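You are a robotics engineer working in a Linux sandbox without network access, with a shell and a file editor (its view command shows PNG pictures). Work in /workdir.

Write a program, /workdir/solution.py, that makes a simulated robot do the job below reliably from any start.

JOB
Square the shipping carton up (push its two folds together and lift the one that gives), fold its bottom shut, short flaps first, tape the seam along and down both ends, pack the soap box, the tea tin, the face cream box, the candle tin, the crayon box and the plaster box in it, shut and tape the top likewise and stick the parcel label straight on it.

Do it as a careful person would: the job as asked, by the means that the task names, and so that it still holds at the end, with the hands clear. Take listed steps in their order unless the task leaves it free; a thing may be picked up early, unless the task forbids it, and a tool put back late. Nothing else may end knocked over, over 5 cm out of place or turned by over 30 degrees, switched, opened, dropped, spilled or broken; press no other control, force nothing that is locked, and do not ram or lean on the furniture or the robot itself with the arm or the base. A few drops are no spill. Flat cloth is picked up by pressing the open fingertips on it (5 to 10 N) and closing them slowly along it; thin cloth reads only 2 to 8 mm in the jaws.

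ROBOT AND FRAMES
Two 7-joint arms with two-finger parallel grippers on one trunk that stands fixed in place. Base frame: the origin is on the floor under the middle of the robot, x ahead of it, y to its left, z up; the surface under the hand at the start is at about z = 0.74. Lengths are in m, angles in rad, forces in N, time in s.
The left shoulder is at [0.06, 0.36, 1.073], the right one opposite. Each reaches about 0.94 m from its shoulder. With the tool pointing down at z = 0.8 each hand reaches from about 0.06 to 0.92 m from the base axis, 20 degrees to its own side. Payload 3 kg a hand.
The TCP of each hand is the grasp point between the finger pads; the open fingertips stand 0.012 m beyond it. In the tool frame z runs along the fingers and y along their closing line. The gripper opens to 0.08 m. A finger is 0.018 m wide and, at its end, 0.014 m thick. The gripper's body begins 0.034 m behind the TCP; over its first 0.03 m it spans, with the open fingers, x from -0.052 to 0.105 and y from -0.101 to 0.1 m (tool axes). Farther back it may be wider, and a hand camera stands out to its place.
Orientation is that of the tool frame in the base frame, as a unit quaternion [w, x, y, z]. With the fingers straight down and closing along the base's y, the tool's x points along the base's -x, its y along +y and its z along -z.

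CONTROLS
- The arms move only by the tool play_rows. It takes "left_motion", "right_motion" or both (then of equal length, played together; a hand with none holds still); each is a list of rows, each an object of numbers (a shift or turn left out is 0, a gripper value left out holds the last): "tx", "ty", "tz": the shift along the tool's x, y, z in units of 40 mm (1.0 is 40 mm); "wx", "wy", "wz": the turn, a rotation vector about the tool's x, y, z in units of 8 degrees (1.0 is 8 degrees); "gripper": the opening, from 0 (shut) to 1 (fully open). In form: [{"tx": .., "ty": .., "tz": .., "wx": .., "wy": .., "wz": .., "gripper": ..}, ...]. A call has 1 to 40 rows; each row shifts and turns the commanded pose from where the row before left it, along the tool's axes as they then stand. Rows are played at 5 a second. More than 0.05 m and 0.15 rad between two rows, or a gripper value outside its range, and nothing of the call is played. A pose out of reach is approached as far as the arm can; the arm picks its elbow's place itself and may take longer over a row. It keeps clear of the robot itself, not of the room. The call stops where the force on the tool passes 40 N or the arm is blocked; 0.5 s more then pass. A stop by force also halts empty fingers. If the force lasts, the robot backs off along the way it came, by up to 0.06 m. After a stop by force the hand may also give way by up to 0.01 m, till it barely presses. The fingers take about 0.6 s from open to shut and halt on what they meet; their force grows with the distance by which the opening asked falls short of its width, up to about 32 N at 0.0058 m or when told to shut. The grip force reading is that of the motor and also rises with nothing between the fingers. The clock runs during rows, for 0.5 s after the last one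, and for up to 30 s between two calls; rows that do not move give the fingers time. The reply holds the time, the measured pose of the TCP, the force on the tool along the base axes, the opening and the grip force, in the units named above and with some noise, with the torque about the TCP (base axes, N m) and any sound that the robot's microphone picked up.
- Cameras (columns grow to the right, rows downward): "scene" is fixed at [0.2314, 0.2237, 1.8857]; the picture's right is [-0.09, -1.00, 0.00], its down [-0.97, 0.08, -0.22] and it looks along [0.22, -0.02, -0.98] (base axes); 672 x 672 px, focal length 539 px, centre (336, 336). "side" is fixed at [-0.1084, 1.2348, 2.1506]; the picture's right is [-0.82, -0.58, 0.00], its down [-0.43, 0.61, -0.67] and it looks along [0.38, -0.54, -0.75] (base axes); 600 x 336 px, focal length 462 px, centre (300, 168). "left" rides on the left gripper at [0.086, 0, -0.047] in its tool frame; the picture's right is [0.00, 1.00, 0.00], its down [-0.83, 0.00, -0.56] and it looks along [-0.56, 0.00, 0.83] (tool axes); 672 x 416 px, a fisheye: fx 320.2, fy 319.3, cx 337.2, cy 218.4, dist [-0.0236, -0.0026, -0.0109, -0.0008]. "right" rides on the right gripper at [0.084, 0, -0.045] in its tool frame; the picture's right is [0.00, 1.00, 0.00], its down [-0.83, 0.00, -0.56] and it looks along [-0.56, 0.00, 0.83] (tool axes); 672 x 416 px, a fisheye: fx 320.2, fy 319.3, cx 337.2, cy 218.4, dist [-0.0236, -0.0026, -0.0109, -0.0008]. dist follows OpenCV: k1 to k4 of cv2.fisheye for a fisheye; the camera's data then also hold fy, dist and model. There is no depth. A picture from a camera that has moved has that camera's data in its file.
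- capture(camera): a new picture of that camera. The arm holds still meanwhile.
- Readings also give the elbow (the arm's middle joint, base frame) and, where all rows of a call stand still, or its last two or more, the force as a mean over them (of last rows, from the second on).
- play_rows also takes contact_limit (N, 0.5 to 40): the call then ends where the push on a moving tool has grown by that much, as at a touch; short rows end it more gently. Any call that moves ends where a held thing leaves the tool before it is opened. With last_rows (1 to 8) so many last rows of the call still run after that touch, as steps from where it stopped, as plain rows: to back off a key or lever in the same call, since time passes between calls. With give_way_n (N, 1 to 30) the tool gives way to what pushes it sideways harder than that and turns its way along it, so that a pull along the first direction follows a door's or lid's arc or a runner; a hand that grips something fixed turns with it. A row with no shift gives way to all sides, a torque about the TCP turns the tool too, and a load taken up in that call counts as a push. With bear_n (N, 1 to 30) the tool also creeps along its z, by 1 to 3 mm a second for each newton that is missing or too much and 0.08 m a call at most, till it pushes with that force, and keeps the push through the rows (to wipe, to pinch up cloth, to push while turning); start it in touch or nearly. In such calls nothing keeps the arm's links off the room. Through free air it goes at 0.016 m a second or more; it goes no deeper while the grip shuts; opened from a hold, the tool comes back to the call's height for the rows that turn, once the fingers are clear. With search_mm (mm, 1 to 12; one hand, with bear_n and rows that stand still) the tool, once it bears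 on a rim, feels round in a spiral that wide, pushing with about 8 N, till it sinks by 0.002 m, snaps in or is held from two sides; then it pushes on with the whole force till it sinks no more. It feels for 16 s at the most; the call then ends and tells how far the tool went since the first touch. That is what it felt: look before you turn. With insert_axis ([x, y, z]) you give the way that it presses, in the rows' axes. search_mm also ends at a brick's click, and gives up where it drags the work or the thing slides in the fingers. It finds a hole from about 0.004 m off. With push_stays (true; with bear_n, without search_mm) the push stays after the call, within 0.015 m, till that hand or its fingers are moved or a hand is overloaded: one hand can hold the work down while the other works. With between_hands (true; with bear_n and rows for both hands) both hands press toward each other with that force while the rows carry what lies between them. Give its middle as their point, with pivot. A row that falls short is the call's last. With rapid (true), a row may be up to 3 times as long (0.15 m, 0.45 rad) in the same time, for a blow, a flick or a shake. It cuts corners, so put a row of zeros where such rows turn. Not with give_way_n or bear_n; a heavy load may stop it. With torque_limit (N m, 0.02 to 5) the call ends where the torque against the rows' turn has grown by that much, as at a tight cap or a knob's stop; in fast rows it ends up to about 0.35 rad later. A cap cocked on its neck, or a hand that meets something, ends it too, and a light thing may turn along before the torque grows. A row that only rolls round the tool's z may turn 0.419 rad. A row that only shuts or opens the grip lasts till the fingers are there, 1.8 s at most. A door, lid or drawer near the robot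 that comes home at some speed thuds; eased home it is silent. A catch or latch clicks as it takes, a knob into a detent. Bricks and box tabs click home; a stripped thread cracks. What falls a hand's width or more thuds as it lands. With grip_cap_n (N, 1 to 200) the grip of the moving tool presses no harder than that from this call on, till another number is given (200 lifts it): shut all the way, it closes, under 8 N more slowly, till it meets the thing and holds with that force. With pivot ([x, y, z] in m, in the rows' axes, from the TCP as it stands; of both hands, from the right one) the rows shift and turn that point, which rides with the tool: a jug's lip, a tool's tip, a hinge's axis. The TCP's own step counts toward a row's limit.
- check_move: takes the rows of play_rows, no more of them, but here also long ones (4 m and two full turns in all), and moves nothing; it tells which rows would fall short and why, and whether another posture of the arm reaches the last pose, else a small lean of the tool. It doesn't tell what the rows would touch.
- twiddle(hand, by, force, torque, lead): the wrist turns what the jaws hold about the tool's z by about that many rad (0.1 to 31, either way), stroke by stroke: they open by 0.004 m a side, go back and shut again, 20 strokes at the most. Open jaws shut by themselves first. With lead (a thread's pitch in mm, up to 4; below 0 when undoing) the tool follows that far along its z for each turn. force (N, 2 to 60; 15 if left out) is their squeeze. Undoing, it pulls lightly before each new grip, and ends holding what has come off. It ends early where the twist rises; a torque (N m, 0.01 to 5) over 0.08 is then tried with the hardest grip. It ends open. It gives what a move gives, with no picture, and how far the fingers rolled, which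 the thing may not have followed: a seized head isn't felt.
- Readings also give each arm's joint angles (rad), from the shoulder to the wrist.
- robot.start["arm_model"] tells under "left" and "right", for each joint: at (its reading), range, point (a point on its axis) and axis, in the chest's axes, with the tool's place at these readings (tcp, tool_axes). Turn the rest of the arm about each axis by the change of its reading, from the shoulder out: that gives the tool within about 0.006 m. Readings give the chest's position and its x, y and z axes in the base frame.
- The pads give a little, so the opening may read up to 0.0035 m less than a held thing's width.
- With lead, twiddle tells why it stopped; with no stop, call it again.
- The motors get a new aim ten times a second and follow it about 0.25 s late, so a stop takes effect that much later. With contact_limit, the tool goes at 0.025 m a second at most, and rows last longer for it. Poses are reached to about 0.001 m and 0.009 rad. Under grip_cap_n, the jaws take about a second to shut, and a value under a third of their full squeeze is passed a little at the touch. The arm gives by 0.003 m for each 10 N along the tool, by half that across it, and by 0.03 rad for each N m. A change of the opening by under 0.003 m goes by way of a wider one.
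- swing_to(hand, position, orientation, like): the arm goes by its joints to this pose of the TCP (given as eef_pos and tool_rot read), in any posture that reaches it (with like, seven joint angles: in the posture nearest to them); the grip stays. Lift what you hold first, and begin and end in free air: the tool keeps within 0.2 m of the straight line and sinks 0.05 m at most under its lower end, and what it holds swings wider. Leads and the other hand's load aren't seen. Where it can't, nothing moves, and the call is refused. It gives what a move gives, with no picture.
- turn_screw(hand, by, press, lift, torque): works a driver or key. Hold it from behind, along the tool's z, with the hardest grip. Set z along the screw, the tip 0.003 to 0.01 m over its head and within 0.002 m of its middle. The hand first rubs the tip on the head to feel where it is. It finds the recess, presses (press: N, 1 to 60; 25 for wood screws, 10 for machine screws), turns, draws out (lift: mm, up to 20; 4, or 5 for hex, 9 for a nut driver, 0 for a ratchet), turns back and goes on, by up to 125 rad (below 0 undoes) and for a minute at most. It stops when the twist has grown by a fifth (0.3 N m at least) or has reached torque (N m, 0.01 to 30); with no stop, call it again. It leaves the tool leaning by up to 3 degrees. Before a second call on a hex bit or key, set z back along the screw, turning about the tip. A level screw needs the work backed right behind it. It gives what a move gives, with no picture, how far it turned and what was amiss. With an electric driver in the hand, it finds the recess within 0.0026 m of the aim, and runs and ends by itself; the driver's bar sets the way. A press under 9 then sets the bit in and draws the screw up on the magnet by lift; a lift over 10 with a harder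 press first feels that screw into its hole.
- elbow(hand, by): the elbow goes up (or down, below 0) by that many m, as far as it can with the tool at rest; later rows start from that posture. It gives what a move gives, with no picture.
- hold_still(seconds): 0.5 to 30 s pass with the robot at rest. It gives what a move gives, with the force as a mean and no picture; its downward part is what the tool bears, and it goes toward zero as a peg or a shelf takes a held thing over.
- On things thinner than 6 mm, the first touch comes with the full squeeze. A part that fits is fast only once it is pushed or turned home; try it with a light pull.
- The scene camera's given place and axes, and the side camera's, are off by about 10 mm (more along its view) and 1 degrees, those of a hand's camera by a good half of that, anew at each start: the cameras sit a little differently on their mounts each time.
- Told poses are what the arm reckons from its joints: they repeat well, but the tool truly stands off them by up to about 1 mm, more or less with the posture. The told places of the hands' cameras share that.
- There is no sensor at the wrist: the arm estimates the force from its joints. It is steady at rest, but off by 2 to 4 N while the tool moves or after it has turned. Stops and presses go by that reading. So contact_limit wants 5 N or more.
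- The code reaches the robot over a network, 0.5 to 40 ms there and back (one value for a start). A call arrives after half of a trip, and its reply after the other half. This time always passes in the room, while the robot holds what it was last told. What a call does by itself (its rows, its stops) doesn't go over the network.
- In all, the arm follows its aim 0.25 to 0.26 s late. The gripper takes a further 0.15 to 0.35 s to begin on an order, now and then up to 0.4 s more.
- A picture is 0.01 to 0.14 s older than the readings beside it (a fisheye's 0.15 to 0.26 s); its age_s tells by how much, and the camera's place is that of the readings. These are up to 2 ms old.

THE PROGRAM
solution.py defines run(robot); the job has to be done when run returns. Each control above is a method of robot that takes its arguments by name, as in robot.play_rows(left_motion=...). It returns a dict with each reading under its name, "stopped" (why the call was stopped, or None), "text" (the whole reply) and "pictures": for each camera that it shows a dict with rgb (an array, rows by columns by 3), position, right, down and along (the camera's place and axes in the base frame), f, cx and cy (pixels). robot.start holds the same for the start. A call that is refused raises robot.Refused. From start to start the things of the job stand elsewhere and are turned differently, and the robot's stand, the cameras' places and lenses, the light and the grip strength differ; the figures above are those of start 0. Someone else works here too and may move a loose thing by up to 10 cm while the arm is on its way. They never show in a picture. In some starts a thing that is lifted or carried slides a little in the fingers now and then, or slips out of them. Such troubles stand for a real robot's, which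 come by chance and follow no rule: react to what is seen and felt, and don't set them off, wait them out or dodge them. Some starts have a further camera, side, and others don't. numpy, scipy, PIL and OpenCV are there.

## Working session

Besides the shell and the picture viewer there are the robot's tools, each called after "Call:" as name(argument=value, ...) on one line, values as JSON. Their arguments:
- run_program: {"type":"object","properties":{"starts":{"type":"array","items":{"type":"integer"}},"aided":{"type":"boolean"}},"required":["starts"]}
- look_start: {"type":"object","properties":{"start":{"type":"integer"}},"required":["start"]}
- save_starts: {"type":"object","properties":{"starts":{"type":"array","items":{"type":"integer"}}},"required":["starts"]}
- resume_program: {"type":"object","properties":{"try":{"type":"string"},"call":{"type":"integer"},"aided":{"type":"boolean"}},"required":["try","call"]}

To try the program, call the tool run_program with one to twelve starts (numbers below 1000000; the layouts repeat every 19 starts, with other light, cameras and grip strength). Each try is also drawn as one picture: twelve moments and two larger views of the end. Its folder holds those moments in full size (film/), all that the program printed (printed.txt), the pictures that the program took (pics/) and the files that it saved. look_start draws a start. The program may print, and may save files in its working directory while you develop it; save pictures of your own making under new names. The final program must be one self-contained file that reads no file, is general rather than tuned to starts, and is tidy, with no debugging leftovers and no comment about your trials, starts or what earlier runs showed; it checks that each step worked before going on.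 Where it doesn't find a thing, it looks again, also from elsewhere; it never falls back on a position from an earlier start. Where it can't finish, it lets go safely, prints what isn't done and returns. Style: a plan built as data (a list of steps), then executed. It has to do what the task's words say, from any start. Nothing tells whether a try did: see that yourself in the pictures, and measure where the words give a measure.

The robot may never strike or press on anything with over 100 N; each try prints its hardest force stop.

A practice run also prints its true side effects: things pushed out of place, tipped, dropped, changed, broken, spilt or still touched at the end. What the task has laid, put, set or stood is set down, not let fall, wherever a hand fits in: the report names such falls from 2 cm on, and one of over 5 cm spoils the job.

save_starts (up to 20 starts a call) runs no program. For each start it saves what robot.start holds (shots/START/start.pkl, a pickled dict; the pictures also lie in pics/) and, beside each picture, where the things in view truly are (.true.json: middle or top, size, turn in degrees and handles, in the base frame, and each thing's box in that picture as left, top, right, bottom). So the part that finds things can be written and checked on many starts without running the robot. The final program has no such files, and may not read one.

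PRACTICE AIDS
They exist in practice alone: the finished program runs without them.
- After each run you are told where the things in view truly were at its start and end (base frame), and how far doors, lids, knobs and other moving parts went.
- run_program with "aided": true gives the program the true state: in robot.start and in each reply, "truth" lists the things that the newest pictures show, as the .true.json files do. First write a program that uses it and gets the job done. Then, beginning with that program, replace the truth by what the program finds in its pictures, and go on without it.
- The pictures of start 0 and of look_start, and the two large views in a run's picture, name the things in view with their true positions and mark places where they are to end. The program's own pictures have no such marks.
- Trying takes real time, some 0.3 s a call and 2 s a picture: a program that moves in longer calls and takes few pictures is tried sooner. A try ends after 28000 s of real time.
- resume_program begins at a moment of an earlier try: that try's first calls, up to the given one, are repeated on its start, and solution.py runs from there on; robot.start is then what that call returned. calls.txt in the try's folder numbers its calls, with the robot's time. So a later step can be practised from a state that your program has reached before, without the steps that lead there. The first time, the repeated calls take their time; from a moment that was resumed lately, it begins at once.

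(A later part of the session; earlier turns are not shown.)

Call:
run_program(starts=[1015,1016,1017,1018,1020,1023,1024,1025], aided=true)

```text
start 1015: the program ran to its end; ended at 859 s after 517 calls; force stops 0; side effects: none; picture: runs/086_start1015/film.png
truly, at the start (base frame, m): shipping carton middle [0.512, 0.142, 0.742], turned -85.0 degrees; soap box middle [0.451, 0.469, 0.758], turned 17.0 degrees; shipping carton inside top [0.468, 0.138, 0.828], turned -85.0 degrees; tea tin middle [0.548, 0.493, 0.765], turned 34.0 degrees; face cream box middle [0.645, 0.516, 0.765], turned 10.0 degrees; candle tin middle [0.471, 0.385, 0.761], turned -21.0 degrees; crayon box middle [0.568, 0.409, 0.754], turned 12.0 degrees; plaster box middle [0.665, 0.433, 0.757], turned 18.0 degrees; parcel label middle [0.589, -0.378, 0.815], turned -85.0 degrees; picking tray middle [0.558, 0.451, 0.747], turned 14.0 degrees; shipping carton back wall middle [0.527, -0.027, 0.752], turned to 178.0 degrees (shut 90.0, open 0.0); shipping carton back top flap middle [0.62, -0.019, 0.752], turned to 0.0 degrees (shut 90.0, open 0.0); shipping carton right wall middle [0.53, -0.063, 0.745], turned to 2.0 degrees (shut 90.0, open 0.0); shipping carton back bottom flap middle [0.433, -0.035, 0.752], turned to 0.0 degrees (shut 90.0, open 0.0); shipping carton right bottom flap middle [0.44, -0.07, 0.745], turned to -0.0 degrees (shut 90.0, open 0.0); shipping carton front top flap middle [0.606, 0.15, 0.742], turned to 0.0 degrees (shut 90.0, open 0.0)
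truly, at the end (base frame, m): shipping carton middle [0.408, 0.229, 0.792], turned 10.0 degrees; soap box middle [0.512, 0.12, 0.761], turned 99.0 degrees; shipping carton inside top [0.422, 0.143, 0.748], turned 10.0 degrees; tea tin middle [0.502, 0.195, 0.768], turned 35.0 degrees; face cream box middle [0.327, 0.165, 0.768], turned -4.0 degrees; candle tin middle [0.414, 0.176, 0.76], turned -132.0 degrees; crayon box middle [0.342, 0.091, 0.757], turned 99.0 degrees; plaster box middle [0.427, 0.104, 0.756], turned 99.0 degrees; parcel label middle [0.424, 0.103, 0.845], turned -80.0 degrees; shipping carton front top flap middle [0.415, 0.186, 0.843], turned to 90.1 degrees (shut 90.0, open 0.0); shipping carton back top flap middle [0.432, 0.101, 0.843], turned to 90.2 degrees (shut 90.0, open 0.0); shipping carton left top flap middle [0.346, 0.131, 0.839], turned to 89.9 degrees (shut 90.0, open 0.0); shipping carton right top flap middle [0.501, 0.156, 0.839], turned to 89.9 degrees (shut 90.0, open 0.0); shipping carton back wall middle [0.439, 0.058, 0.792], turned to 90.7 degrees (shut 90.0, open 0.0); shipping carton left wall middle [0.303, 0.123, 0.792], turned to 89.3 degrees (shut 90.0, open 0.0); shipping carton right wall middle [0.544, 0.164, 0.792], turned to 89.3 degrees (shut 90.0, open 0.0)
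truly, parts that move: shipping carton back wall turns from 90 (shut) to 0 (open) degrees: 178 at the start, 45 to 178 on the way, 90.7 at the end; shipping carton back top flap turns from 90 (shut) to 0 (open) degrees: 0 at the start, -86.9 to 90.3 on the way, 90.2 at the end; shipping carton right wall turns from 90 (shut) to 0 (open) degrees: 2 at the start, 2 to 135 on the way, 89.3 at the end; shipping carton back bottom flap turns from 90 (shut) to 0 (open) degrees: 0 at the start, -1.3 to 90.3 on the way, 90 at the end; shipping carton right bottom flap turns from 90 (shut) to 0 (open) degrees: -0 at the start, -0 to 125.3 on the way, 89.7 at the end; shipping carton front top flap turns from 90 (shut) to 0 (open) degrees: 0 at the start, -87.3 to 90.3 on the way, 90.1 at the end; shipping carton left wall turns from 90 (shut) to 0 (open) degrees: 2 at the start, 2 to 89.8 on the way, 89.3 at the end; shipping carton front bottom flap turns from 90 (shut) to 0 (open) degrees: 0 at the start, -1.4 to 90.3 on the way, 90 at the end
flaws [] left 0

start 1016: the program ran to its end; ended at 1423 s after 824 calls; force stops 0; side effects: none; picture: runs/086_start1016/film.png
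truly, at the start (base frame, m): shipping carton middle [0.456, 0.244, 0.742], turned -77.0 degrees; soap box middle [0.59, 0.54, 0.758], turned 12.0 degrees; shipping carton inside top [0.413, 0.234, 0.828], turned -77.0 degrees; tea tin middle [0.689, 0.556, 0.765], turned 29.0 degrees; face cream box middle [0.788, 0.573, 0.765], turned 5.0 degrees; candle tin middle [0.604, 0.455, 0.761], turned -26.0 degrees; crayon box middle [0.703, 0.472, 0.754], turned 7.0 degrees; plaster box middle [0.801, 0.488, 0.757], turned 13.0 degrees; parcel label middle [0.528, -0.365, 0.815], turned -91.0 degrees; shipping carton back wall middle [0.494, 0.078, 0.752], turned to 178.0 degrees (shut 90.0, open 0.0); shipping carton back bottom flap middle [0.403, 0.057, 0.752], turned to 0.0 degrees (shut 90.0, open 0.0); shipping carton back top flap middle [0.586, 0.099, 0.752], turned to 0.0 degrees (shut 90.0, open 0.0); shipping carton front bottom flap middle [0.365, 0.223, 0.742], turned to 0.0 degrees (shut 90.0, open 0.0); shipping carton left wall middle [0.448, 0.278, 0.749], turned to 2.0 degrees (shut 90.0, open 0.0); shipping carton front top flap middle [0.547, 0.265, 0.742], turned to 0.0 degrees (shut 90.0, open 0.0); shipping carton left bottom flap middle [0.36, 0.258, 0.749], turned to 0.0 degrees (shut 90.0, open 0.0)
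truly, at the end (base frame, m): shipping carton middle [0.37, 0.217, 0.792], turned 13.0 degrees; soap box middle [0.484, 0.114, 0.761], turned 101.0 degrees; shipping carton inside top [0.39, 0.132, 0.748], turned 13.0 degrees; tea tin middle [0.467, 0.191, 0.768], turned 32.0 degrees; face cream box middle [0.295, 0.155, 0.768], turned -1.0 degrees; candle tin middle [0.382, 0.168, 0.76], turned -28.0 degrees; crayon box middle [0.313, 0.076, 0.757], turned -77.0 degrees; plaster box middle [0.399, 0.094, 0.756], turned 102.0 degrees; parcel label middle [0.399, 0.094, 0.845], turned -77.0 degrees; shipping carton left top flap middle [0.314, 0.116, 0.839], turned to 89.9 degrees (shut 90.0, open 0.0); shipping carton front top flap middle [0.38, 0.175, 0.843], turned to 90.1 degrees (shut 90.0, open 0.0); shipping carton back top flap middle [0.402, 0.091, 0.843], turned to 90.1 degrees (shut 90.0, open 0.0); shipping carton right top flap middle [0.468, 0.15, 0.839], turned to 89.9 degrees (shut 90.0, open 0.0); shipping carton back wall middle [0.412, 0.048, 0.792], turned to 91.2 degrees (shut 90.0, open 0.0); shipping carton left wall middle [0.272, 0.105, 0.792], turned to 88.8 degrees (shut 90.0, open 0.0); shipping carton right wall middle [0.51, 0.16, 0.792], turned to 88.8 degrees (shut 90.0, open 0.0)
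truly, parts that move: shipping carton back wall turns from 90 (shut) to 0 (open) degrees: 178 at the start, 45 to 178 on the way, 91.2 at the end; shipping carton back bottom flap turns from 90 (shut) to 0 (open) degrees: 0 at the start, -1.3 to 90.3 on the way, 90 at the end; shipping carton back top flap turns from 90 (shut) to 0 (open) degrees: 0 at the start, -86.4 to 90.3 on the way, 90.1 at the end; shipping carton front bottom flap turns from 90 (shut) to 0 (open) degrees: 0 at the start, -1.4 to 90.3 on the way, 90 at the end; shipping carton left wall turns from 90 (shut) to 0 (open) degrees: 2 at the start, 2 to 135 on the way, 88.8 at the end; shipping carton front top flap turns from 90 (shut) to 0 (open) degrees: 0 at the start, -84.7 to 90.3 on the way, 90.1 at the end; shipping carton left bottom flap turns from 90 (shut) to 0 (open) degrees: 0 at the start, 0 to 126.4 on the way, 89.7 at the end; shipping carton left top flap turns from 90 (shut) to 0 (open) degrees: 0 at the start, -90 to 115.5 on the way, 89.9 at the end
trouble 13 #158 check_tape:2341 the flaps have come open
trouble 13 #221 check_tape:2341 the flaps have come open
trouble 13 #284 check_tape:2341 the flaps have come open
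trouble 13 #347 check_tape:2341 the flaps have come open
trouble 13 #410 check_tape:2341 the flaps have come open
flaws [] left 0

start 1017: the program ran to its end; ended at 866 s after 521 calls; force stops 0; side effects: none; picture: runs/086_start1017/film.png
truly, at the start (base frame, m): shipping carton middle [0.53, 0.096, 0.742], turned -68.0 degrees; soap box middle [0.579, 0.421, 0.758], turned 17.0 degrees; shipping carton inside top [0.488, 0.079, 0.828], turned -68.0 degrees; tea tin middle [0.676, 0.446, 0.765], turned 34.0 degrees; face cream box middle [0.773, 0.47, 0.765], turned 10.0 degrees; candle tin middle [0.6, 0.338, 0.761], turned -21.0 degrees; crayon box middle [0.697, 0.362, 0.754], turned 12.0 degrees; plaster box middle [0.794, 0.387, 0.757], turned 18.0 degrees; parcel label middle [0.575, -0.427, 0.815], turned -89.0 degrees; shipping carton back bottom flap middle [0.507, -0.097, 0.752], turned to 0.0 degrees (shut 90.0, open 0.0); shipping carton back wall middle [0.594, -0.062, 0.752], turned to 178.0 degrees (shut 90.0, open 0.0); shipping carton front bottom flap middle [0.443, 0.06, 0.742], turned to 0.0 degrees (shut 90.0, open 0.0); shipping carton left bottom flap middle [0.433, 0.094, 0.749], turned to 0.0 degrees (shut 90.0, open 0.0); shipping carton left wall middle [0.517, 0.128, 0.749], turned to 2.0 degrees (shut 90.0, open 0.0); shipping carton back top flap middle [0.681, -0.026, 0.752], turned to 0.0 degrees (shut 90.0, open 0.0); blue tape gun middle [0.566, -0.269, 0.769], turned 2.0 degrees
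truly, at the end (base frame, m): shipping carton middle [0.432, 0.175, 0.792], turned 7.0 degrees; soap box middle [0.531, 0.065, 0.761], turned 96.0 degrees; shipping carton inside top [0.442, 0.089, 0.748], turned 7.0 degrees; tea tin middle [0.522, 0.139, 0.768], turned 50.0 degrees; face cream box middle [0.348, 0.116, 0.768], turned -8.0 degrees; candle tin middle [0.436, 0.123, 0.76], turned -14.0 degrees; crayon box middle [0.36, 0.04, 0.757], turned 96.0 degrees; plaster box middle [0.444, 0.049, 0.756], turned 97.0 degrees; parcel label middle [0.439, 0.046, 0.845], turned -83.0 degrees; shipping carton front top flap middle [0.437, 0.132, 0.843], turned to 90.2 degrees (shut 90.0, open 0.0); shipping carton back top flap middle [0.449, 0.045, 0.843], turned to 90.2 degrees (shut 90.0, open 0.0); shipping carton left top flap middle [0.365, 0.079, 0.839], turned to 89.9 degrees (shut 90.0, open 0.0); shipping carton back wall middle [0.455, 0.003, 0.792], turned to 90.6 degrees (shut 90.0, open 0.0); shipping carton right top flap middle [0.521, 0.098, 0.839], turned to 89.9 degrees (shut 90.0, open 0.0); shipping carton left wall middle [0.322, 0.073, 0.792], turned to 89.4 degrees (shut 90.0, open 0.0); shipping carton left bottom flap middle [0.365, 0.079, 0.745], turned to 89.7 degrees (shut 90.0, open 0.0)
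truly, parts that move: shipping carton back bottom flap turns from 90 (shut) to 0 (open) degrees: 0 at the start, -0.9 to 90.3 on the way, 90 at the end; shipping carton back wall turns from 90 (shut) to 0 (open) degrees: 178 at the start, 45 to 178 on the way, 90.6 at the end; shipping carton front bottom flap turns from 90 (shut) to 0 (open) degrees: 0 at the start, -0.7 to 90.3 on the way, 90 at the end; shipping carton left bottom flap turns from 90 (shut) to 0 (open) degrees: 0 at the start, 0 to 126.9 on the way, 89.7 at the end; shipping carton left wall turns from 90 (shut) to 0 (open) degrees: 2 at the start, 2 to 135 on the way, 89.4 at the end; shipping carton back top flap turns from 90 (shut) to 0 (open) degrees: 0 at the start, -87.2 to 90.3 on the way, 90.2 at the end; shipping carton left top flap turns from 90 (shut) to 0 (open) degrees: 0 at the start, -90.1 to 116.3 on the way, 89.9 at the end; shipping carton front top flap turns from 90 (shut) to 0 (open) degrees: 0 at the start, -87.7 to 90.3 on the way, 90.2 at the end
flaws [] left 0

start 1018: the program ran to its end; ended at 861 s after 518 calls; force stops 0; side effects: none; picture: runs/086_start1018/film.png
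truly, at the start (base frame, m): soap box middle [0.74, 0.682, 0.758], turned -112.0 degrees; shipping carton inside top [0.573, 0.267, 0.828], turned -90.0 degrees; tea tin middle [0.698, 0.591, 0.765], turned -95.0 degrees; face cream box middle [0.656, 0.5, 0.765], turned -119.0 degrees; candle tin middle [0.662, 0.718, 0.761], turned -150.0 degrees; crayon box middle [0.62, 0.627, 0.754], turned -117.0 degrees; plaster box middle [0.578, 0.536, 0.757], turned -111.0 degrees; parcel label middle [0.598, -0.27, 0.815], turned -105.0 degrees; shipping carton back bottom flap middle [0.525, 0.097, 0.752], turned to 0.0 degrees (shut 90.0, open 0.0); shipping carton back wall middle [0.618, 0.098, 0.752], turned to 178.0 degrees (shut 90.0, open 0.0); blue tape gun middle [0.578, -0.095, 0.769], turned -2.0 degrees; shipping carton left bottom flap middle [0.527, 0.302, 0.749], turned to 0.0 degrees (shut 90.0, open 0.0); shipping carton front bottom flap middle [0.523, 0.267, 0.742], turned to 0.0 degrees (shut 90.0, open 0.0); shipping carton back top flap middle [0.712, 0.098, 0.752], turned to 0.0 degrees (shut 90.0, open 0.0); shipping carton left wall middle [0.617, 0.303, 0.749], turned to 2.0 degrees (shut 90.0, open 0.0); picking tray middle [0.659, 0.609, 0.747], turned -115.0 degrees
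truly, at the end (base frame, m): shipping carton middle [0.485, 0.175, 0.792], turned 3.0 degrees; soap box middle [0.577, 0.054, 0.761], turned -87.0 degrees; shipping carton inside top [0.489, 0.088, 0.748], turned 3.0 degrees; tea tin middle [0.576, 0.131, 0.768], turned -86.0 degrees; face cream box middle [0.401, 0.13, 0.768], turned -109.0 degrees; candle tin middle [0.486, 0.125, 0.76], turned -148.0 degrees; crayon box middle [0.405, 0.048, 0.757], turned -87.0 degrees; plaster box middle [0.491, 0.05, 0.756], turned -88.0 degrees; parcel label middle [0.48, 0.047, 0.845], turned -87.0 degrees; shipping carton front top flap middle [0.487, 0.132, 0.843], turned to 90.1 degrees (shut 90.0, open 0.0); shipping carton back top flap middle [0.496, 0.045, 0.843], turned to 90.2 degrees (shut 90.0, open 0.0); shipping carton left top flap middle [0.413, 0.086, 0.839], turned to 89.9 degrees (shut 90.0, open 0.0); shipping carton back wall middle [0.498, 0.002, 0.792], turned to 91.7 degrees (shut 90.0, open 0.0); shipping carton left wall middle [0.369, 0.083, 0.792], turned to 88.3 degrees (shut 90.0, open 0.0); shipping carton right top flap middle [0.57, 0.091, 0.839], turned to 89.9 degrees (shut 90.0, open 0.0); shipping carton left bottom flap middle [0.413, 0.086, 0.745], turned to 89.7 degrees (shut 90.0, open 0.0)
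truly, parts that move: shipping carton back bottom flap turns from 90 (shut) to 0 (open) degrees: 0 at the start, -1.4 to 90.3 on the way, 90 at the end; shipping carton back wall turns from 90 (shut) to 0 (open) degrees: 178 at the start, 45 to 178 on the way, 91.7 at the end; shipping carton left bottom flap turns from 90 (shut) to 0 (open) degrees: 0 at the start, 0 to 124.8 on the way, 89.7 at the end; shipping carton front bottom flap turns from 90 (shut) to 0 (open) degrees: 0 at the start, -1.4 to 90.3 on the way, 90 at the end; shipping carton back top flap turns from 90 (shut) to 0 (open) degrees: 0 at the start, -86 to 90.3 on the way, 90.2 at the end; shipping carton left wall turns from 90 (shut) to 0 (open) degrees: 2 at the start, 2 to 135 on the way, 88.3 at the end; shipping carton left top flap turns from 90 (shut) to 0 (open) degrees: 0 at the start, -89.8 to 116.4 on the way, 89.9 at the end; shipping carton right bottom flap turns from 90 (shut) to 0 (open) degrees: -0 at the start, -0 to 126.9 on the way, 89.7 at the end
flaws [] left 0

start 1020: the program ran to its end; ended at 863 s after 514 calls; force stops 0; side effects: none; picture: runs/086_start1020/film.png
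truly, at the start (base frame, m): shipping carton middle [0.583, 0.21, 0.742], turned -90.0 degrees; soap box middle [0.805, 0.63, 0.758], turned -57.0 degrees; shipping carton inside top [0.538, 0.21, 0.828], turned -90.0 degrees; tea tin middle [0.855, 0.544, 0.765], turned -40.0 degrees; face cream box middle [0.905, 0.457, 0.765], turned -64.0 degrees; candle tin middle [0.731, 0.587, 0.761], turned -95.0 degrees; crayon box middle [0.781, 0.5, 0.754], turned -62.0 degrees; plaster box middle [0.831, 0.414, 0.757], turned -56.0 degrees; parcel label middle [0.632, -0.33, 0.815], turned -90.0 degrees; shipping carton back wall middle [0.583, 0.04, 0.752], turned to 178.0 degrees (shut 90.0, open 0.0); shipping carton back top flap middle [0.677, 0.04, 0.752], turned to 0.0 degrees (shut 90.0, open 0.0); blue tape gun middle [0.598, -0.175, 0.769], turned 0.0 degrees; shipping carton back bottom flap middle [0.489, 0.04, 0.752], turned to 0.0 degrees (shut 90.0, open 0.0); shipping carton front top flap middle [0.677, 0.21, 0.742], turned to 0.0 degrees (shut 90.0, open 0.0); label feeder middle [0.658, -0.33, 0.777], turned -90.0 degrees; shipping carton front bottom flap middle [0.489, 0.21, 0.742], turned to 0.0 degrees (shut 90.0, open 0.0)
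truly, at the end (base frame, m): shipping carton middle [0.531, 0.142, 0.792], turned -3.0 degrees; soap box middle [0.61, 0.011, 0.761], turned -96.0 degrees; shipping carton inside top [0.527, 0.056, 0.748], turned -3.0 degrees; tea tin middle [0.616, 0.092, 0.768], turned -21.0 degrees; face cream box middle [0.44, 0.101, 0.768], turned -18.0 degrees; candle tin middle [0.528, 0.092, 0.76], turned -98.0 degrees; crayon box middle [0.439, 0.021, 0.757], turned -91.0 degrees; plaster box middle [0.525, 0.017, 0.756], turned -93.0 degrees; parcel label middle [0.518, 0.017, 0.845], turned -93.0 degrees; shipping carton back top flap middle [0.526, 0.012, 0.843], turned to 90.2 degrees (shut 90.0, open 0.0); shipping carton front top flap middle [0.529, 0.099, 0.843], turned to 90.1 degrees (shut 90.0, open 0.0); shipping carton left top flap middle [0.449, 0.06, 0.839], turned to 89.9 degrees (shut 90.0, open 0.0); shipping carton back wall middle [0.524, -0.031, 0.792], turned to 90.6 degrees (shut 90.0, open 0.0); shipping carton left wall middle [0.406, 0.061, 0.792], turned to 89.4 degrees (shut 90.0, open 0.0); shipping carton right top flap middle [0.606, 0.052, 0.839], turned to 89.9 degrees (shut 90.0, open 0.0); shipping carton back bottom flap middle [0.526, 0.012, 0.742], turned to 90.0 degrees (shut 90.0, open 0.0)
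truly, parts that move: shipping carton back wall turns from 90 (shut) to 0 (open) degrees: 178 at the start, 45.1 to 178 on the way, 90.6 at the end; shipping carton back top flap turns from 90 (shut) to 0 (open) degrees: 0 at the start, -87.1 to 90.3 on the way, 90.2 at the end; shipping carton back bottom flap turns from 90 (shut) to 0 (open) degrees: 0 at the start, -1 to 90.3 on the way, 90 at the end; shipping carton front top flap turns from 90 (shut) to 0 (open) degrees: 0 at the start, -85.6 to 90.3 on the way, 90.1 at the end; shipping carton front bottom flap turns from 90 (shut) to 0 (open) degrees: 0 at the start, -0.7 to 90.3 on the way, 90 at the end; shipping carton left bottom flap turns from 90 (shut) to 0 (open) degrees: 0 at the start, 0 to 127.3 on the way, 89.7 at the end; shipping carton left wall turns from 90 (shut) to 0 (open) degrees: 2 at the start, 2 to 134.9 on the way, 89.4 at the end; shipping carton left top flap turns from 90 (shut) to 0 (open) degrees: 0 at the start, -90.1 to 115 on the way, 89.9 at the end
flaws [] left 0

start 1023: the program ran to its end; ended at 993 s after 580 calls; force stops 3, the hardest at 40 N; side effects: none; picture: runs/086_start1023/film.png
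truly, at the start (base frame, m): shipping carton middle [0.383, 0.131, 0.742], turned -74.0 degrees; soap box middle [0.592, 0.394, 0.758], turned 171.0 degrees; shipping carton inside top [0.34, 0.119, 0.828], turned -74.0 degrees; tea tin middle [0.495, 0.415, 0.765], turned -172.0 degrees; face cream box middle [0.397, 0.436, 0.765], turned 164.0 degrees; candle tin middle [0.611, 0.478, 0.761], turned 133.0 degrees; crayon box middle [0.513, 0.499, 0.754], turned 166.0 degrees; plaster box middle [0.416, 0.52, 0.757], turned 172.0 degrees; parcel label middle [0.496, -0.378, 0.815], turned -83.0 degrees; shipping carton back top flap middle [0.52, -0.007, 0.752], turned to 0.0 degrees (shut 90.0, open 0.0); shipping carton back wall middle [0.429, -0.032, 0.752], turned to 178.0 degrees (shut 90.0, open 0.0); shipping carton front top flap middle [0.474, 0.157, 0.742], turned to 0.0 degrees (shut 90.0, open 0.0); shipping carton left top flap middle [0.46, 0.19, 0.749], turned to 0.0 degrees (shut 90.0, open 0.0); shipping carton left wall middle [0.374, 0.165, 0.749], turned to 2.0 degrees (shut 90.0, open 0.0); shipping carton back bottom flap middle [0.339, -0.058, 0.752], turned to 0.0 degrees (shut 90.0, open 0.0); carton leaflet middle [0.749, 0.056, 0.873], turned -80.0 degrees
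truly, at the end (base frame, m): shipping carton middle [0.358, 0.225, 0.792], turned 16.0 degrees; soap box middle [0.473, 0.125, 0.761], turned 101.0 degrees; shipping carton inside top [0.381, 0.142, 0.748], turned 16.0 degrees; tea tin middle [0.454, 0.205, 0.768], turned -166.0 degrees; face cream box middle [0.283, 0.156, 0.768], turned -178.0 degrees; candle tin middle [0.368, 0.179, 0.76], turned 133.0 degrees; crayon box middle [0.305, 0.081, 0.757], turned 106.0 degrees; plaster box middle [0.391, 0.105, 0.756], turned 106.0 degrees; parcel label middle [0.384, 0.101, 0.845], turned -74.0 degrees; shipping carton left top flap middle [0.306, 0.121, 0.839], turned to 89.8 degrees (shut 90.0, open 0.0); shipping carton front top flap middle [0.369, 0.184, 0.843], turned to 90.1 degrees (shut 90.0, open 0.0); shipping carton back top flap middle [0.394, 0.1, 0.843], turned to 90.1 degrees (shut 90.0, open 0.0); shipping carton right top flap middle [0.457, 0.163, 0.839], turned to 89.8 degrees (shut 90.0, open 0.0); shipping carton left wall middle [0.264, 0.109, 0.792], turned to 89.6 degrees (shut 90.0, open 0.0); shipping carton back wall middle [0.405, 0.058, 0.792], turned to 90.4 degrees (shut 90.0, open 0.0); shipping carton right wall middle [0.499, 0.174, 0.792], turned to 89.6 degrees (shut 90.0, open 0.0)
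truly, parts that move: shipping carton back top flap turns from 90 (shut) to 0 (open) degrees: 0 at the start, -86.7 to 90.3 on the way, 90.1 at the end; shipping carton back wall turns from 90 (shut) to 0 (open) degrees: 178 at the start, 45 to 178 on the way, 90.4 at the end; shipping carton front top flap turns from 90 (shut) to 0 (open) degrees: 0 at the start, -87.2 to 90.3 on the way, 90.1 at the end; shipping carton left top flap turns from 90 (shut) to 0 (open) degrees: 0 at the start, -89.9 to 115.3 on the way, 89.8 at the end; shipping carton left wall turns from 90 (shut) to 0 (open) degrees: 2 at the start, 2 to 101.4 on the way, 89.6 at the end; shipping carton back bottom flap turns from 90 (shut) to 0 (open) degrees: 0 at the start, -1.4 to 90.3 on the way, 90 at the end; shipping carton right top flap turns from 90 (shut) to 0 (open) degrees: -0 at the start, -91 to 120.7 on the way, 89.8 at the end; shipping carton right bottom flap turns from 90 (shut) to 0 (open) degrees: -0 at the start, -0.1 to 124.2 on the way, 89.7 at the end
trouble 3 #90 square:1883>go:484 stopped in row 17 (right hand): the force on the tool passed its limit
flaws [] left 0

start 1024: the program ran to its end; ended at 894 s after 542 calls; force stops 0; side effects: none; picture: runs/086_start1024/film.png
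truly, at the start (base frame, m): shipping carton middle [0.579, 0.1, 0.742], turned -69.0 degrees; soap box middle [0.603, 0.444, 0.758], turned 36.0 degrees; shipping carton inside top [0.537, 0.084, 0.828], turned -69.0 degrees; tea tin middle [0.687, 0.498, 0.765], turned 53.0 degrees; face cream box middle [0.771, 0.552, 0.765], turned 29.0 degrees; candle tin middle [0.649, 0.372, 0.761], turned -2.0 degrees; crayon box middle [0.734, 0.426, 0.754], turned 31.0 degrees; plaster box middle [0.818, 0.48, 0.757], turned 37.0 degrees; parcel label middle [0.675, -0.432, 0.815], turned -85.0 degrees; shipping carton back bottom flap middle [0.552, -0.093, 0.752], turned to 0.0 degrees (shut 90.0, open 0.0); shipping carton front bottom flap middle [0.491, 0.066, 0.742], turned to 0.0 degrees (shut 90.0, open 0.0); shipping carton left bottom flap middle [0.482, 0.1, 0.749], turned to 0.0 degrees (shut 90.0, open 0.0); shipping carton back wall middle [0.64, -0.059, 0.752], turned to 178.0 degrees (shut 90.0, open 0.0); shipping carton left wall middle [0.566, 0.132, 0.749], turned to 2.0 degrees (shut 90.0, open 0.0); shipping carton back top flap middle [0.727, -0.025, 0.752], turned to 0.0 degrees (shut 90.0, open 0.0); shipping carton front top flap middle [0.666, 0.133, 0.742], turned to 0.0 degrees (shut 90.0, open 0.0)
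truly, at the end (base frame, m): shipping carton middle [0.568, 0.11, 0.792], turned -6.0 degrees; soap box middle [0.64, -0.026, 0.761], turned 83.0 degrees; shipping carton inside top [0.559, 0.024, 0.748], turned -6.0 degrees; tea tin middle [0.65, 0.05, 0.768], turned 69.0 degrees; face cream box middle [0.476, 0.072, 0.768], turned -19.0 degrees; candle tin middle [0.562, 0.058, 0.76], turned 5.0 degrees; crayon box middle [0.47, -0.007, 0.757], turned 84.0 degrees; plaster box middle [0.554, -0.017, 0.756], turned 83.0 degrees; parcel label middle [0.547, -0.016, 0.845], turned -97.0 degrees; shipping carton back top flap middle [0.556, -0.02, 0.843], turned to 90.2 degrees (shut 90.0, open 0.0); shipping carton front top flap middle [0.564, 0.067, 0.843], turned to 90.1 degrees (shut 90.0, open 0.0); shipping carton left top flap middle [0.482, 0.033, 0.839], turned to 89.9 degrees (shut 90.0, open 0.0); shipping carton back wall middle [0.552, -0.063, 0.792], turned to 90.9 degrees (shut 90.0, open 0.0); shipping carton left wall middle [0.439, 0.037, 0.792], turned to 89.1 degrees (shut 90.0, open 0.0); shipping carton right top flap middle [0.638, 0.015, 0.839], turned to 89.9 degrees (shut 90.0, open 0.0); shipping carton back bottom flap middle [0.556, -0.02, 0.742], turned to 90.0 degrees (shut 90.0, open 0.0)
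truly, parts that move: shipping carton back bottom flap turns from 90 (shut) to 0 (open) degrees: 0 at the start, -1.4 to 90.3 on the way, 90 at the end; shipping carton front bottom flap turns from 90 (shut) to 0 (open) degrees: 0 at the start, -1.4 to 90.3 on the way, 90 at the end; shipping carton left bottom flap turns from 90 (shut) to 0 (open) degrees: 0 at the start, 0 to 124.4 on the way, 89.7 at the end; shipping carton back wall turns from 90 (shut) to 0 (open) degrees: 178 at the start, 45 to 178 on the way, 90.9 at the end; shipping carton left wall turns from 90 (shut) to 0 (open) degrees: 2 at the start, 2 to 135 on the way, 89.1 at the end; shipping carton back top flap turns from 90 (shut) to 0 (open) degrees: 0 at the start, -86.3 to 90.3 on the way, 90.2 at the end; shipping carton front top flap turns from 90 (shut) to 0 (open) degrees: 0 at the start, -86.3 to 90.3 on the way, 90.1 at the end; shipping carton left top flap turns from 90 (shut) to 0 (open) degrees: 0 at the start, -89.8 to 115.6 on the way, 89.9 at the end
trouble 20 #260 pack:2493>stow:2449 the face cream box is not between the fingers
flaws [] left 0

start 1025: the program ran to its end; ended at 894 s after 526 calls; force stops 0; side effects: none; picture: runs/086_start1025/film.png
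truly, at the start (base frame, m): shipping carton middle [0.377, 0.27, 0.742], turned -3.0 degrees; soap box middle [0.645, 0.471, 0.758], turned 168.0 degrees; shipping carton inside top [0.374, 0.226, 0.828], turned -3.0 degrees; tea tin middle [0.549, 0.497, 0.765], turned -175.0 degrees; face cream box middle [0.452, 0.524, 0.765], turned 161.0 degrees; candle tin middle [0.668, 0.554, 0.761], turned 130.0 degrees; crayon box middle [0.571, 0.581, 0.754], turned 163.0 degrees; plaster box middle [0.475, 0.607, 0.757], turned 169.0 degrees; parcel label middle [0.474, -0.378, 0.815], turned -86.0 degrees; picking tray middle [0.56, 0.539, 0.747], turned 165.0 degrees; shipping carton front top flap middle [0.383, 0.364, 0.742], turned to 0.0 degrees (shut 90.0, open 0.0); shipping carton left top flap middle [0.347, 0.362, 0.749], turned to 0.0 degrees (shut 90.0, open 0.0); shipping carton back top flap middle [0.552, 0.354, 0.752], turned to 0.0 degrees (shut 90.0, open 0.0); shipping carton back bottom flap middle [0.541, 0.167, 0.752], turned to 0.0 degrees (shut 90.0, open 0.0); shipping carton left wall middle [0.342, 0.273, 0.749], turned to 2.0 degrees (shut 90.0, open 0.0); shipping carton front bottom flap middle [0.371, 0.177, 0.742], turned to 0.0 degrees (shut 90.0, open 0.0)
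truly, at the end (base frame, m): shipping carton middle [0.37, 0.216, 0.792], turned 15.0 degrees; soap box middle [0.48, 0.109, 0.761], turned 97.0 degrees; shipping carton inside top [0.392, 0.132, 0.748], turned 15.0 degrees; tea tin middle [0.467, 0.191, 0.768], turned -170.0 degrees; face cream box middle [0.296, 0.147, 0.768], turned -179.0 degrees; candle tin middle [0.381, 0.165, 0.76], turned 130.0 degrees; crayon box middle [0.317, 0.071, 0.757], turned 105.0 degrees; plaster box middle [0.401, 0.092, 0.756], turned 105.0 degrees; parcel label middle [0.399, 0.093, 0.845], turned -76.0 degrees; shipping carton front top flap middle [0.381, 0.174, 0.843], turned to 90.1 degrees (shut 90.0, open 0.0); shipping carton left top flap middle [0.318, 0.113, 0.839], turned to 89.9 degrees (shut 90.0, open 0.0); shipping carton back top flap middle [0.407, 0.091, 0.843], turned to 90.1 degrees (shut 90.0, open 0.0); shipping carton right top flap middle [0.47, 0.152, 0.839], turned to 89.9 degrees (shut 90.0, open 0.0); shipping carton left wall middle [0.276, 0.101, 0.792], turned to 88.7 degrees (shut 90.0, open 0.0); shipping carton back wall middle [0.418, 0.049, 0.792], turned to 91.3 degrees (shut 90.0, open 0.0); shipping carton right wall middle [0.512, 0.164, 0.792], turned to 88.7 degrees (shut 90.0, open 0.0)
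truly, parts that move: shipping carton front top flap turns from 90 (shut) to 0 (open) degrees: 0 at the start, -87.1 to 90.3 on the way, 90.1 at the end; shipping carton left top flap turns from 90 (shut) to 0 (open) degrees: 0 at the start, -89.5 to 113.8 on the way, 89.9 at the end; shipping carton back top flap turns from 90 (shut) to 0 (open) degrees: 0 at the start, -86.6 to 90.3 on the way, 90.1 at the end; shipping carton back bottom flap turns from 90 (shut) to 0 (open) degrees: 0 at the start, -1 to 90.3 on the way, 90 at the end; shipping carton left wall turns from 90 (shut) to 0 (open) degrees: 2 at the start, 2 to 135 on the way, 88.7 at the end; shipping carton front bottom flap turns from 90 (shut) to 0 (open) degrees: 0 at the start, -1.8 to 90.3 on the way, 90 at the end; shipping carton back wall turns from 90 (shut) to 0 (open) degrees: 178 at the start, 45 to 178 on the way, 91.3 at the end; shipping carton right top flap turns from 90 (shut) to 0 (open) degrees: -0 at the start, -91 to 120.4 on the way, 89.9 at the end
flaws [] left 0
```

```bash
cd /workdir; dev/lg 086_start1016 13 13 | cut -c1-260 | head -60
```

```text
--- 086_start1016
== 13 check the bottom's tape (call 154,cpu 67,19:08)
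 #155 play9 t=297.3 L(.387,.284,1.137) F(-1,-0,-1) o79.9 R(.312,-.013,1.138) F(-3,0,-1) o44.9 | 
CARTON (.390,.129,16) sk 2 [90 88 56 74] moved [5. 1.] err [-2. 1.] 1 1 34
TROUBLE check_tape:2341
Trouble in the step 'check the bottom's tape': the flaps have come open
 #160 play1 t=302.9 R(.313,-.013,1.138) F(-3,1,-1) o54.7 | 
 #161 play1 t=303.6 L(.387,.284,1.137) F(-2,0,-0) o79.9 R(.313,-.013,1.138) F(-3,1,-1) o54.7 | 
 #162 play1 t=304.4 L(.384,.288,1.137) F(-0,-0,-1) o79.9 R(.310,-.009,1.138) F(-2,0,-2) o54.7 | 
CARTON (.390,.129,16) sk 2 [90 88 56 76] moved [1. 0.] err [-2. 1.] 0 1 34
== 13 check the bottom's tape (call 217,cpu 87,19:13)
 #218 play9 t=414.0 L(.388,.288,1.137) F(0,-0,-1) o79.9 R(.314,-.008,1.137) F(-3,1,-1) o44.9 | 
CARTON (.391,.131,17) sk 2 [90 88 56 74] moved [3. 1.] err [-2. 1.] 1 1 34
TROUBLE check_tape:2341
Trouble in the step 'check the bottom's tape': the flaps have come open
 #223 play1 t=419.4 R(.314,-.008,1.137) F(-3,1,-1) o54.7 | 
 #224 play1 t=420.1 L(.388,.288,1.137) F(-0,0,-1) o79.9 R(.314,-.008,1.136) F(-3,0,-1) o54.7 | 
 #225 play1 t=420.9 L(.385,.290,1.137) F(-0,1,-1) o79.9 R(.312,-.007,1.136) F(-3,1,-1) o54.7 | 
CARTON (.391,.131,16) sk 2 [90 88 56 76] moved [0. 0.] err [-2. 1.] 1 1 34
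== 13 check the bottom's tape (call 280,cpu 107,19:19)
 #281 play9 t=531.0 L(.389,.290,1.137) F(0,-0,-1) o79.9 R(.314,-.007,1.139) F(1,-0,-2) o44.9 | 
CARTON (.392,.134,17) sk 2 [90 88 56 74] moved [3. 1.] err [-2. 1.] 1 1 34
TROUBLE check_tape:2341
Trouble in the step 'check the bottom's tape': the flaps have come open
 #286 play1 t=536.5 R(.315,-.006,1.138) F(1,-0,-2) o54.7 | 
 #287 play1 t=537.2 L(.389,.291,1.137) F(1,-0,-0) o79.9 R(.315,-.006,1.138) F(1,-0,-2) o54.7 | 
 #288 play1 t=538.0 L(.386,.292,1.137) F(1,-0,-1) o79.9 R(.312,-.004,1.138) F(1,-0,-2) o54.7 | 
CARTON (.392,.134,17) sk 2 [90 88 56 74] moved [0. 0.] err [-2. 1.] 0 1 34
== 13 check the bottom's tape (call 343,cpu 126,19:24)
 #344 play9 t=645.8 L(.389,.293,1.138) F(-1,-1,-3) o79.9 R(.315,-.003,1.137) F(-1,1,-2) o44.9 | 
CARTON (.393,.137,17) sk 2 [90 88 56 76] moved [3. 0.] err [-2. 0.] 0 0 34
TROUBLE check_tape:2341
Trouble in the step 'check the bottom's tape': the flaps have come open
 #349 play1 t=651.1 R(.315,-.003,1.137) F(-1,1,-2) o54.7 | 
 #350 play1 t=651.8 L(.389,.293,1.138) F(2,-2,-1) o79.9 R(.315,-.003,1.137) F(-1,0,-2) o54.7 | 
 #351 play1 t=652.5 L(.388,.295,1.138) F(2,-0,-1) o79.9 R(.314,-.001,1.137) F(-1,0,-2) o54.7 | 
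CARTON (.392,.138,17) sk 2 [90 86 56 74] moved [1. 1.] err [-2. 1.] 1 1 34
== 13 check the bottom's tape (call 406,cpu 145,19:29)
 #407 play9 t=763.3 L(.390,.297,1.138) F(-1,-1,-2) o79.9 R(.315,.001,1.138) F(-1,-1,-2) o44.9 | 
CARTON (.392,.141,18) sk 2 [90 88 56 74] moved [4. 1.] err [-2. 1.] 0 1 34
TROUBLE check_tape:2341
Trouble in the step 'check the bottom's tape': the flaps have come open
 #412 play1 t=768.1 R(.316,.001,1.138) F(-1,-1,-2) o54.7 | 
 #413 play1 t=768.8 L(.390,.297,1.138) F(-1,-0,-2) o79.9 R(.316,.001,1.138) F(-1,-0,-2) o54.7 | 
 #414 play1 t=769.6 L(.386,.300,1.138) F(-0,-1,-1) o79.9 R(.312,.003,1.138) F(-0,-1,-2) o54.7 | 
CARTON (.392,.141,18) sk 2 [90 88 56 74] moved [0. 0.] err [-2. 1.] 0 1 34
== 13 check the bottom's tape (call 469,cpu 164,19:34)
 #470 play9 t=877.1 L(.391,.301,1.138) F(-2,-1,-1) o79.9 R(.317,.004,1.138) F(-1,-1,-2) o44.9 | 
CARTON (.395,.144,18) sk 1 [90 90 90 90] moved [3. 1.] err [0. 2.] 1 0 0
 #474 play6 t=883.6 L(.531,.209,1.049) F(-2,-3,-0) o79.9 d(-1,1,2) R(.260,.034,1.087) F(-1,0,-3) o44.9 | 
TAPE [] 0001466566777889 999989999889 8877777887850000
```

```bash
cd /workdir; sed -n 95,175p src/h_job.py; grep -n "def check_tape" -A45 src/h_job.py
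```

```text
                        self.rig.reach(**{hand: self.vantage(hand, near[:3, 3], bearings, [slope], [0.42])})
                found = find(self.eyes.snap(*hands))
        if found is None:
            raise Trouble(f"the {name} is not to be seen")
        return found

    def vantage(self, hand, target, bearings, slopes, distances):
        """A pose to look at the target from that suits the arm; earlier choices are preferred."""
        ways = [[look_pose(target, *choice)] for choice in itertools.product(bearings, slopes, distances)]
        beside = self.rig.body(other(hand))[0]
        gaps = [min(clearance(hands_at(*way), self.rig.boxes()), spacing(hands_at(*way), beside) - 0.06)
                for way in ways]
        return self.rig.easiest(hand, ways, [10 * max(0.02 - gap, 0) + k / 500 for k, gap in enumerate(gaps)])

    def expect(self, carton, *otherwise):
        self.carton, self.otherwise, self.rig.room["carton"] = carton, otherwise, carton.boxes()

    def watch(self, hand, distance=0.36):
        middle = apply(self.carton.frame, (0, 0, -0.03))
        bearing = np.interp(middle[0], (0.40, 0.52), (-88, -60)) if hand == "left" else 60
        return look_pose(middle, bearing, 45, distance)

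    def locate_carton(self, *hands):
        """Finds the carton; one view alone is not believed if it has the carton far from where it was."""
        seen = []

        def find(views):
            seen.extend(views)
            carton = find_carton(seen[-2:], self.carton, *self.otherwise)
            doubtful = carton and len(seen) == 1 and apart(carton.frame, self.carton.frame)[0] > 0.025
            return None if doubtful else carton

        self.expect(self.locate("carton", find, self.carton.frame, *hands))
        return self.carton

    def see_carton(self):
        self.rig.reach(*map(self.watch, HANDS))
        return self.locate_carton(*HANDS)

    def see_flaps_again(self):
        """Looks at the carton, whose flaps may have sprung back."""
        sprung = self.carton._replace(upper=np.minimum(self.carton.upper, (70, 70, 50, 50)), taped=False)
        self.expect(self.carton, sprung, *self.otherwise[-4:])
        return self.see_carton()

    # ------------------------------------------------------------------------ after a trouble

    def lift_clear(self, *hands):
        rig = self.rig
        rig.retreat(**{hand: lifted(rig.aim[hand], np.clip(TABLE + 0.33 - rig.aim[hand][2, 3], 0, 0.2))
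                       for hand in hands}, speed=0.08)

    def let_go(self, *hands):
        """Puts down what these hands hold, opens them and lifts them clear."""
        rig = self.rig
        for hand in hands:
            if hand in self.put_down:
                self.put_down[hand]()
                self.release(hand, rig.opening(hand) + 0.014)
            elif rig.opening(hand) < 0.06:
                rig.jaws(hand, rig.opening(hand) + 0.01)
        self.lift_clear(*hands)

    def release(self, hand, opening):
        self.rig.jaws(hand, opening)
        self.rig.load[hand] = NO_BALLS
        del self.put_down[hand]

    def recover(self, keeps):
        """Frees the hands, but for one that keeps its hold, and sees that gun and carton are in their places."""
        if self.gun_lost:
            keeps = None
        self.let_go(*(hand for hand in HANDS if hand != keeps))
        if self.carton and not keeps:
            self.see_flaps_again()
            if self.gun_lost and self.rescues < 4:
                self.rescues += 1
                self.rescue_gun()
                self.see_flaps_again()
            if self.astray():
                self.bring()
775:    def check_tape(self, part):
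776-        """Looks at the seam and both its ends.  A gap is given a second strip."""
777-        rig, frame = self.rig, self.see_flaps_again().frame
778-        if not self.carton.taped:
779-            raise Trouble("the flaps have come open")
780-        near, far = apply(frame, [(x, 0, -0.01) for x in (-0.1, 0.12)])
781-        beyond = self.vantage("left", far, yaw_of(frame) + vec(-150, -135, -120), (50, 58), (0.2, 0.24))
782-        rig.reach(beyond, look_pose(near, yaw_of(frame) + 45, 45, 0.26))
783-        gaps = untaped(self.eyes.snap(), self.carton)
784-        self.tries[part] += 1
785-        if gaps and self.tries[part] < 2:
786-            raise Trouble("no tape is seen on the " + " and ".join(gaps))
787-        self.flaws += [f"tape the {part}'s {gap}" for gap in gaps]
788-
789-    # ------------------------------------------------------------------------ packing
790-
791-    def grips(self, item):
792-        """The ways to take an item so that it will stand level in the carton."""
793-        height, off = (item.size[2] - 0.008, -0.008) if item.side > 0 else (max(item.size[2] - 0.009, 0.015), 0.008)
794-        facing = pose(rotation=item_pose(item, 0, 0)[:3, :3])
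795-        away = np.cross(unit((item.place[:3, 3] - self.rig.arms["left"].shoulder) * (1, 1, 0)), Z)
796-        for lean, angle in itertools.product((0, 6, 12), item.turns()):
797-            grip = item.place @ turn(Z, 90 + angle) @ shift(0, off * (item.size[0] > 0.04), height) @ facing
798-            yield lean, pose(grip[:3, 3], turn(away, lean)[:3, :3] @ grip[:3, :3])
799-
800-    def finger_room(self, item, others):
801-        """For each way to take the item, how far the hand keeps from the other things."""
802-        hand = hand_balls(item.size[1] + 0.014)
803-        swept = [[placed(lifted(grip, z), hand) for z in sweep(0, 0.09, 0.02)] for _, grip in self.grips(item)]
804-        return clearance(np.array(swept), others).min(-1)
805-
806-    def neighbours(self, item):
807-        """Notes where the item is; returns the solids round it."""
808-        self.items[item.name] = item
809-        self.rig.room["items"] = [each.box() for each in self.items.values() if each is not item]
810-        return self.rig.boxes(but=("tray", "table"))
811-
812-    def best_grip(self, item):
813-        """The grip on the item that suits the arm and keeps clear of its neighbours, with a pose above it."""
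814-        (leans, grips), gaps = zip(*self.grips(item)), self.finger_room(item, self.neighbours(item))
815-        costs = [lean / 150 + 20 * max(0.002 - gap, 0) for lean, gap in zip(leans, gaps)]
816-        return self.rig.easiest("left", [[lifted(grip, 0.09), grip] for grip in grips], costs)
817-
818-    def free_item(self, item):
819-        """Draws the item, by pressing on its top, away from things that leave the fingers no room."""
820-        rig, (length, width, height) = self.rig, item.size
```

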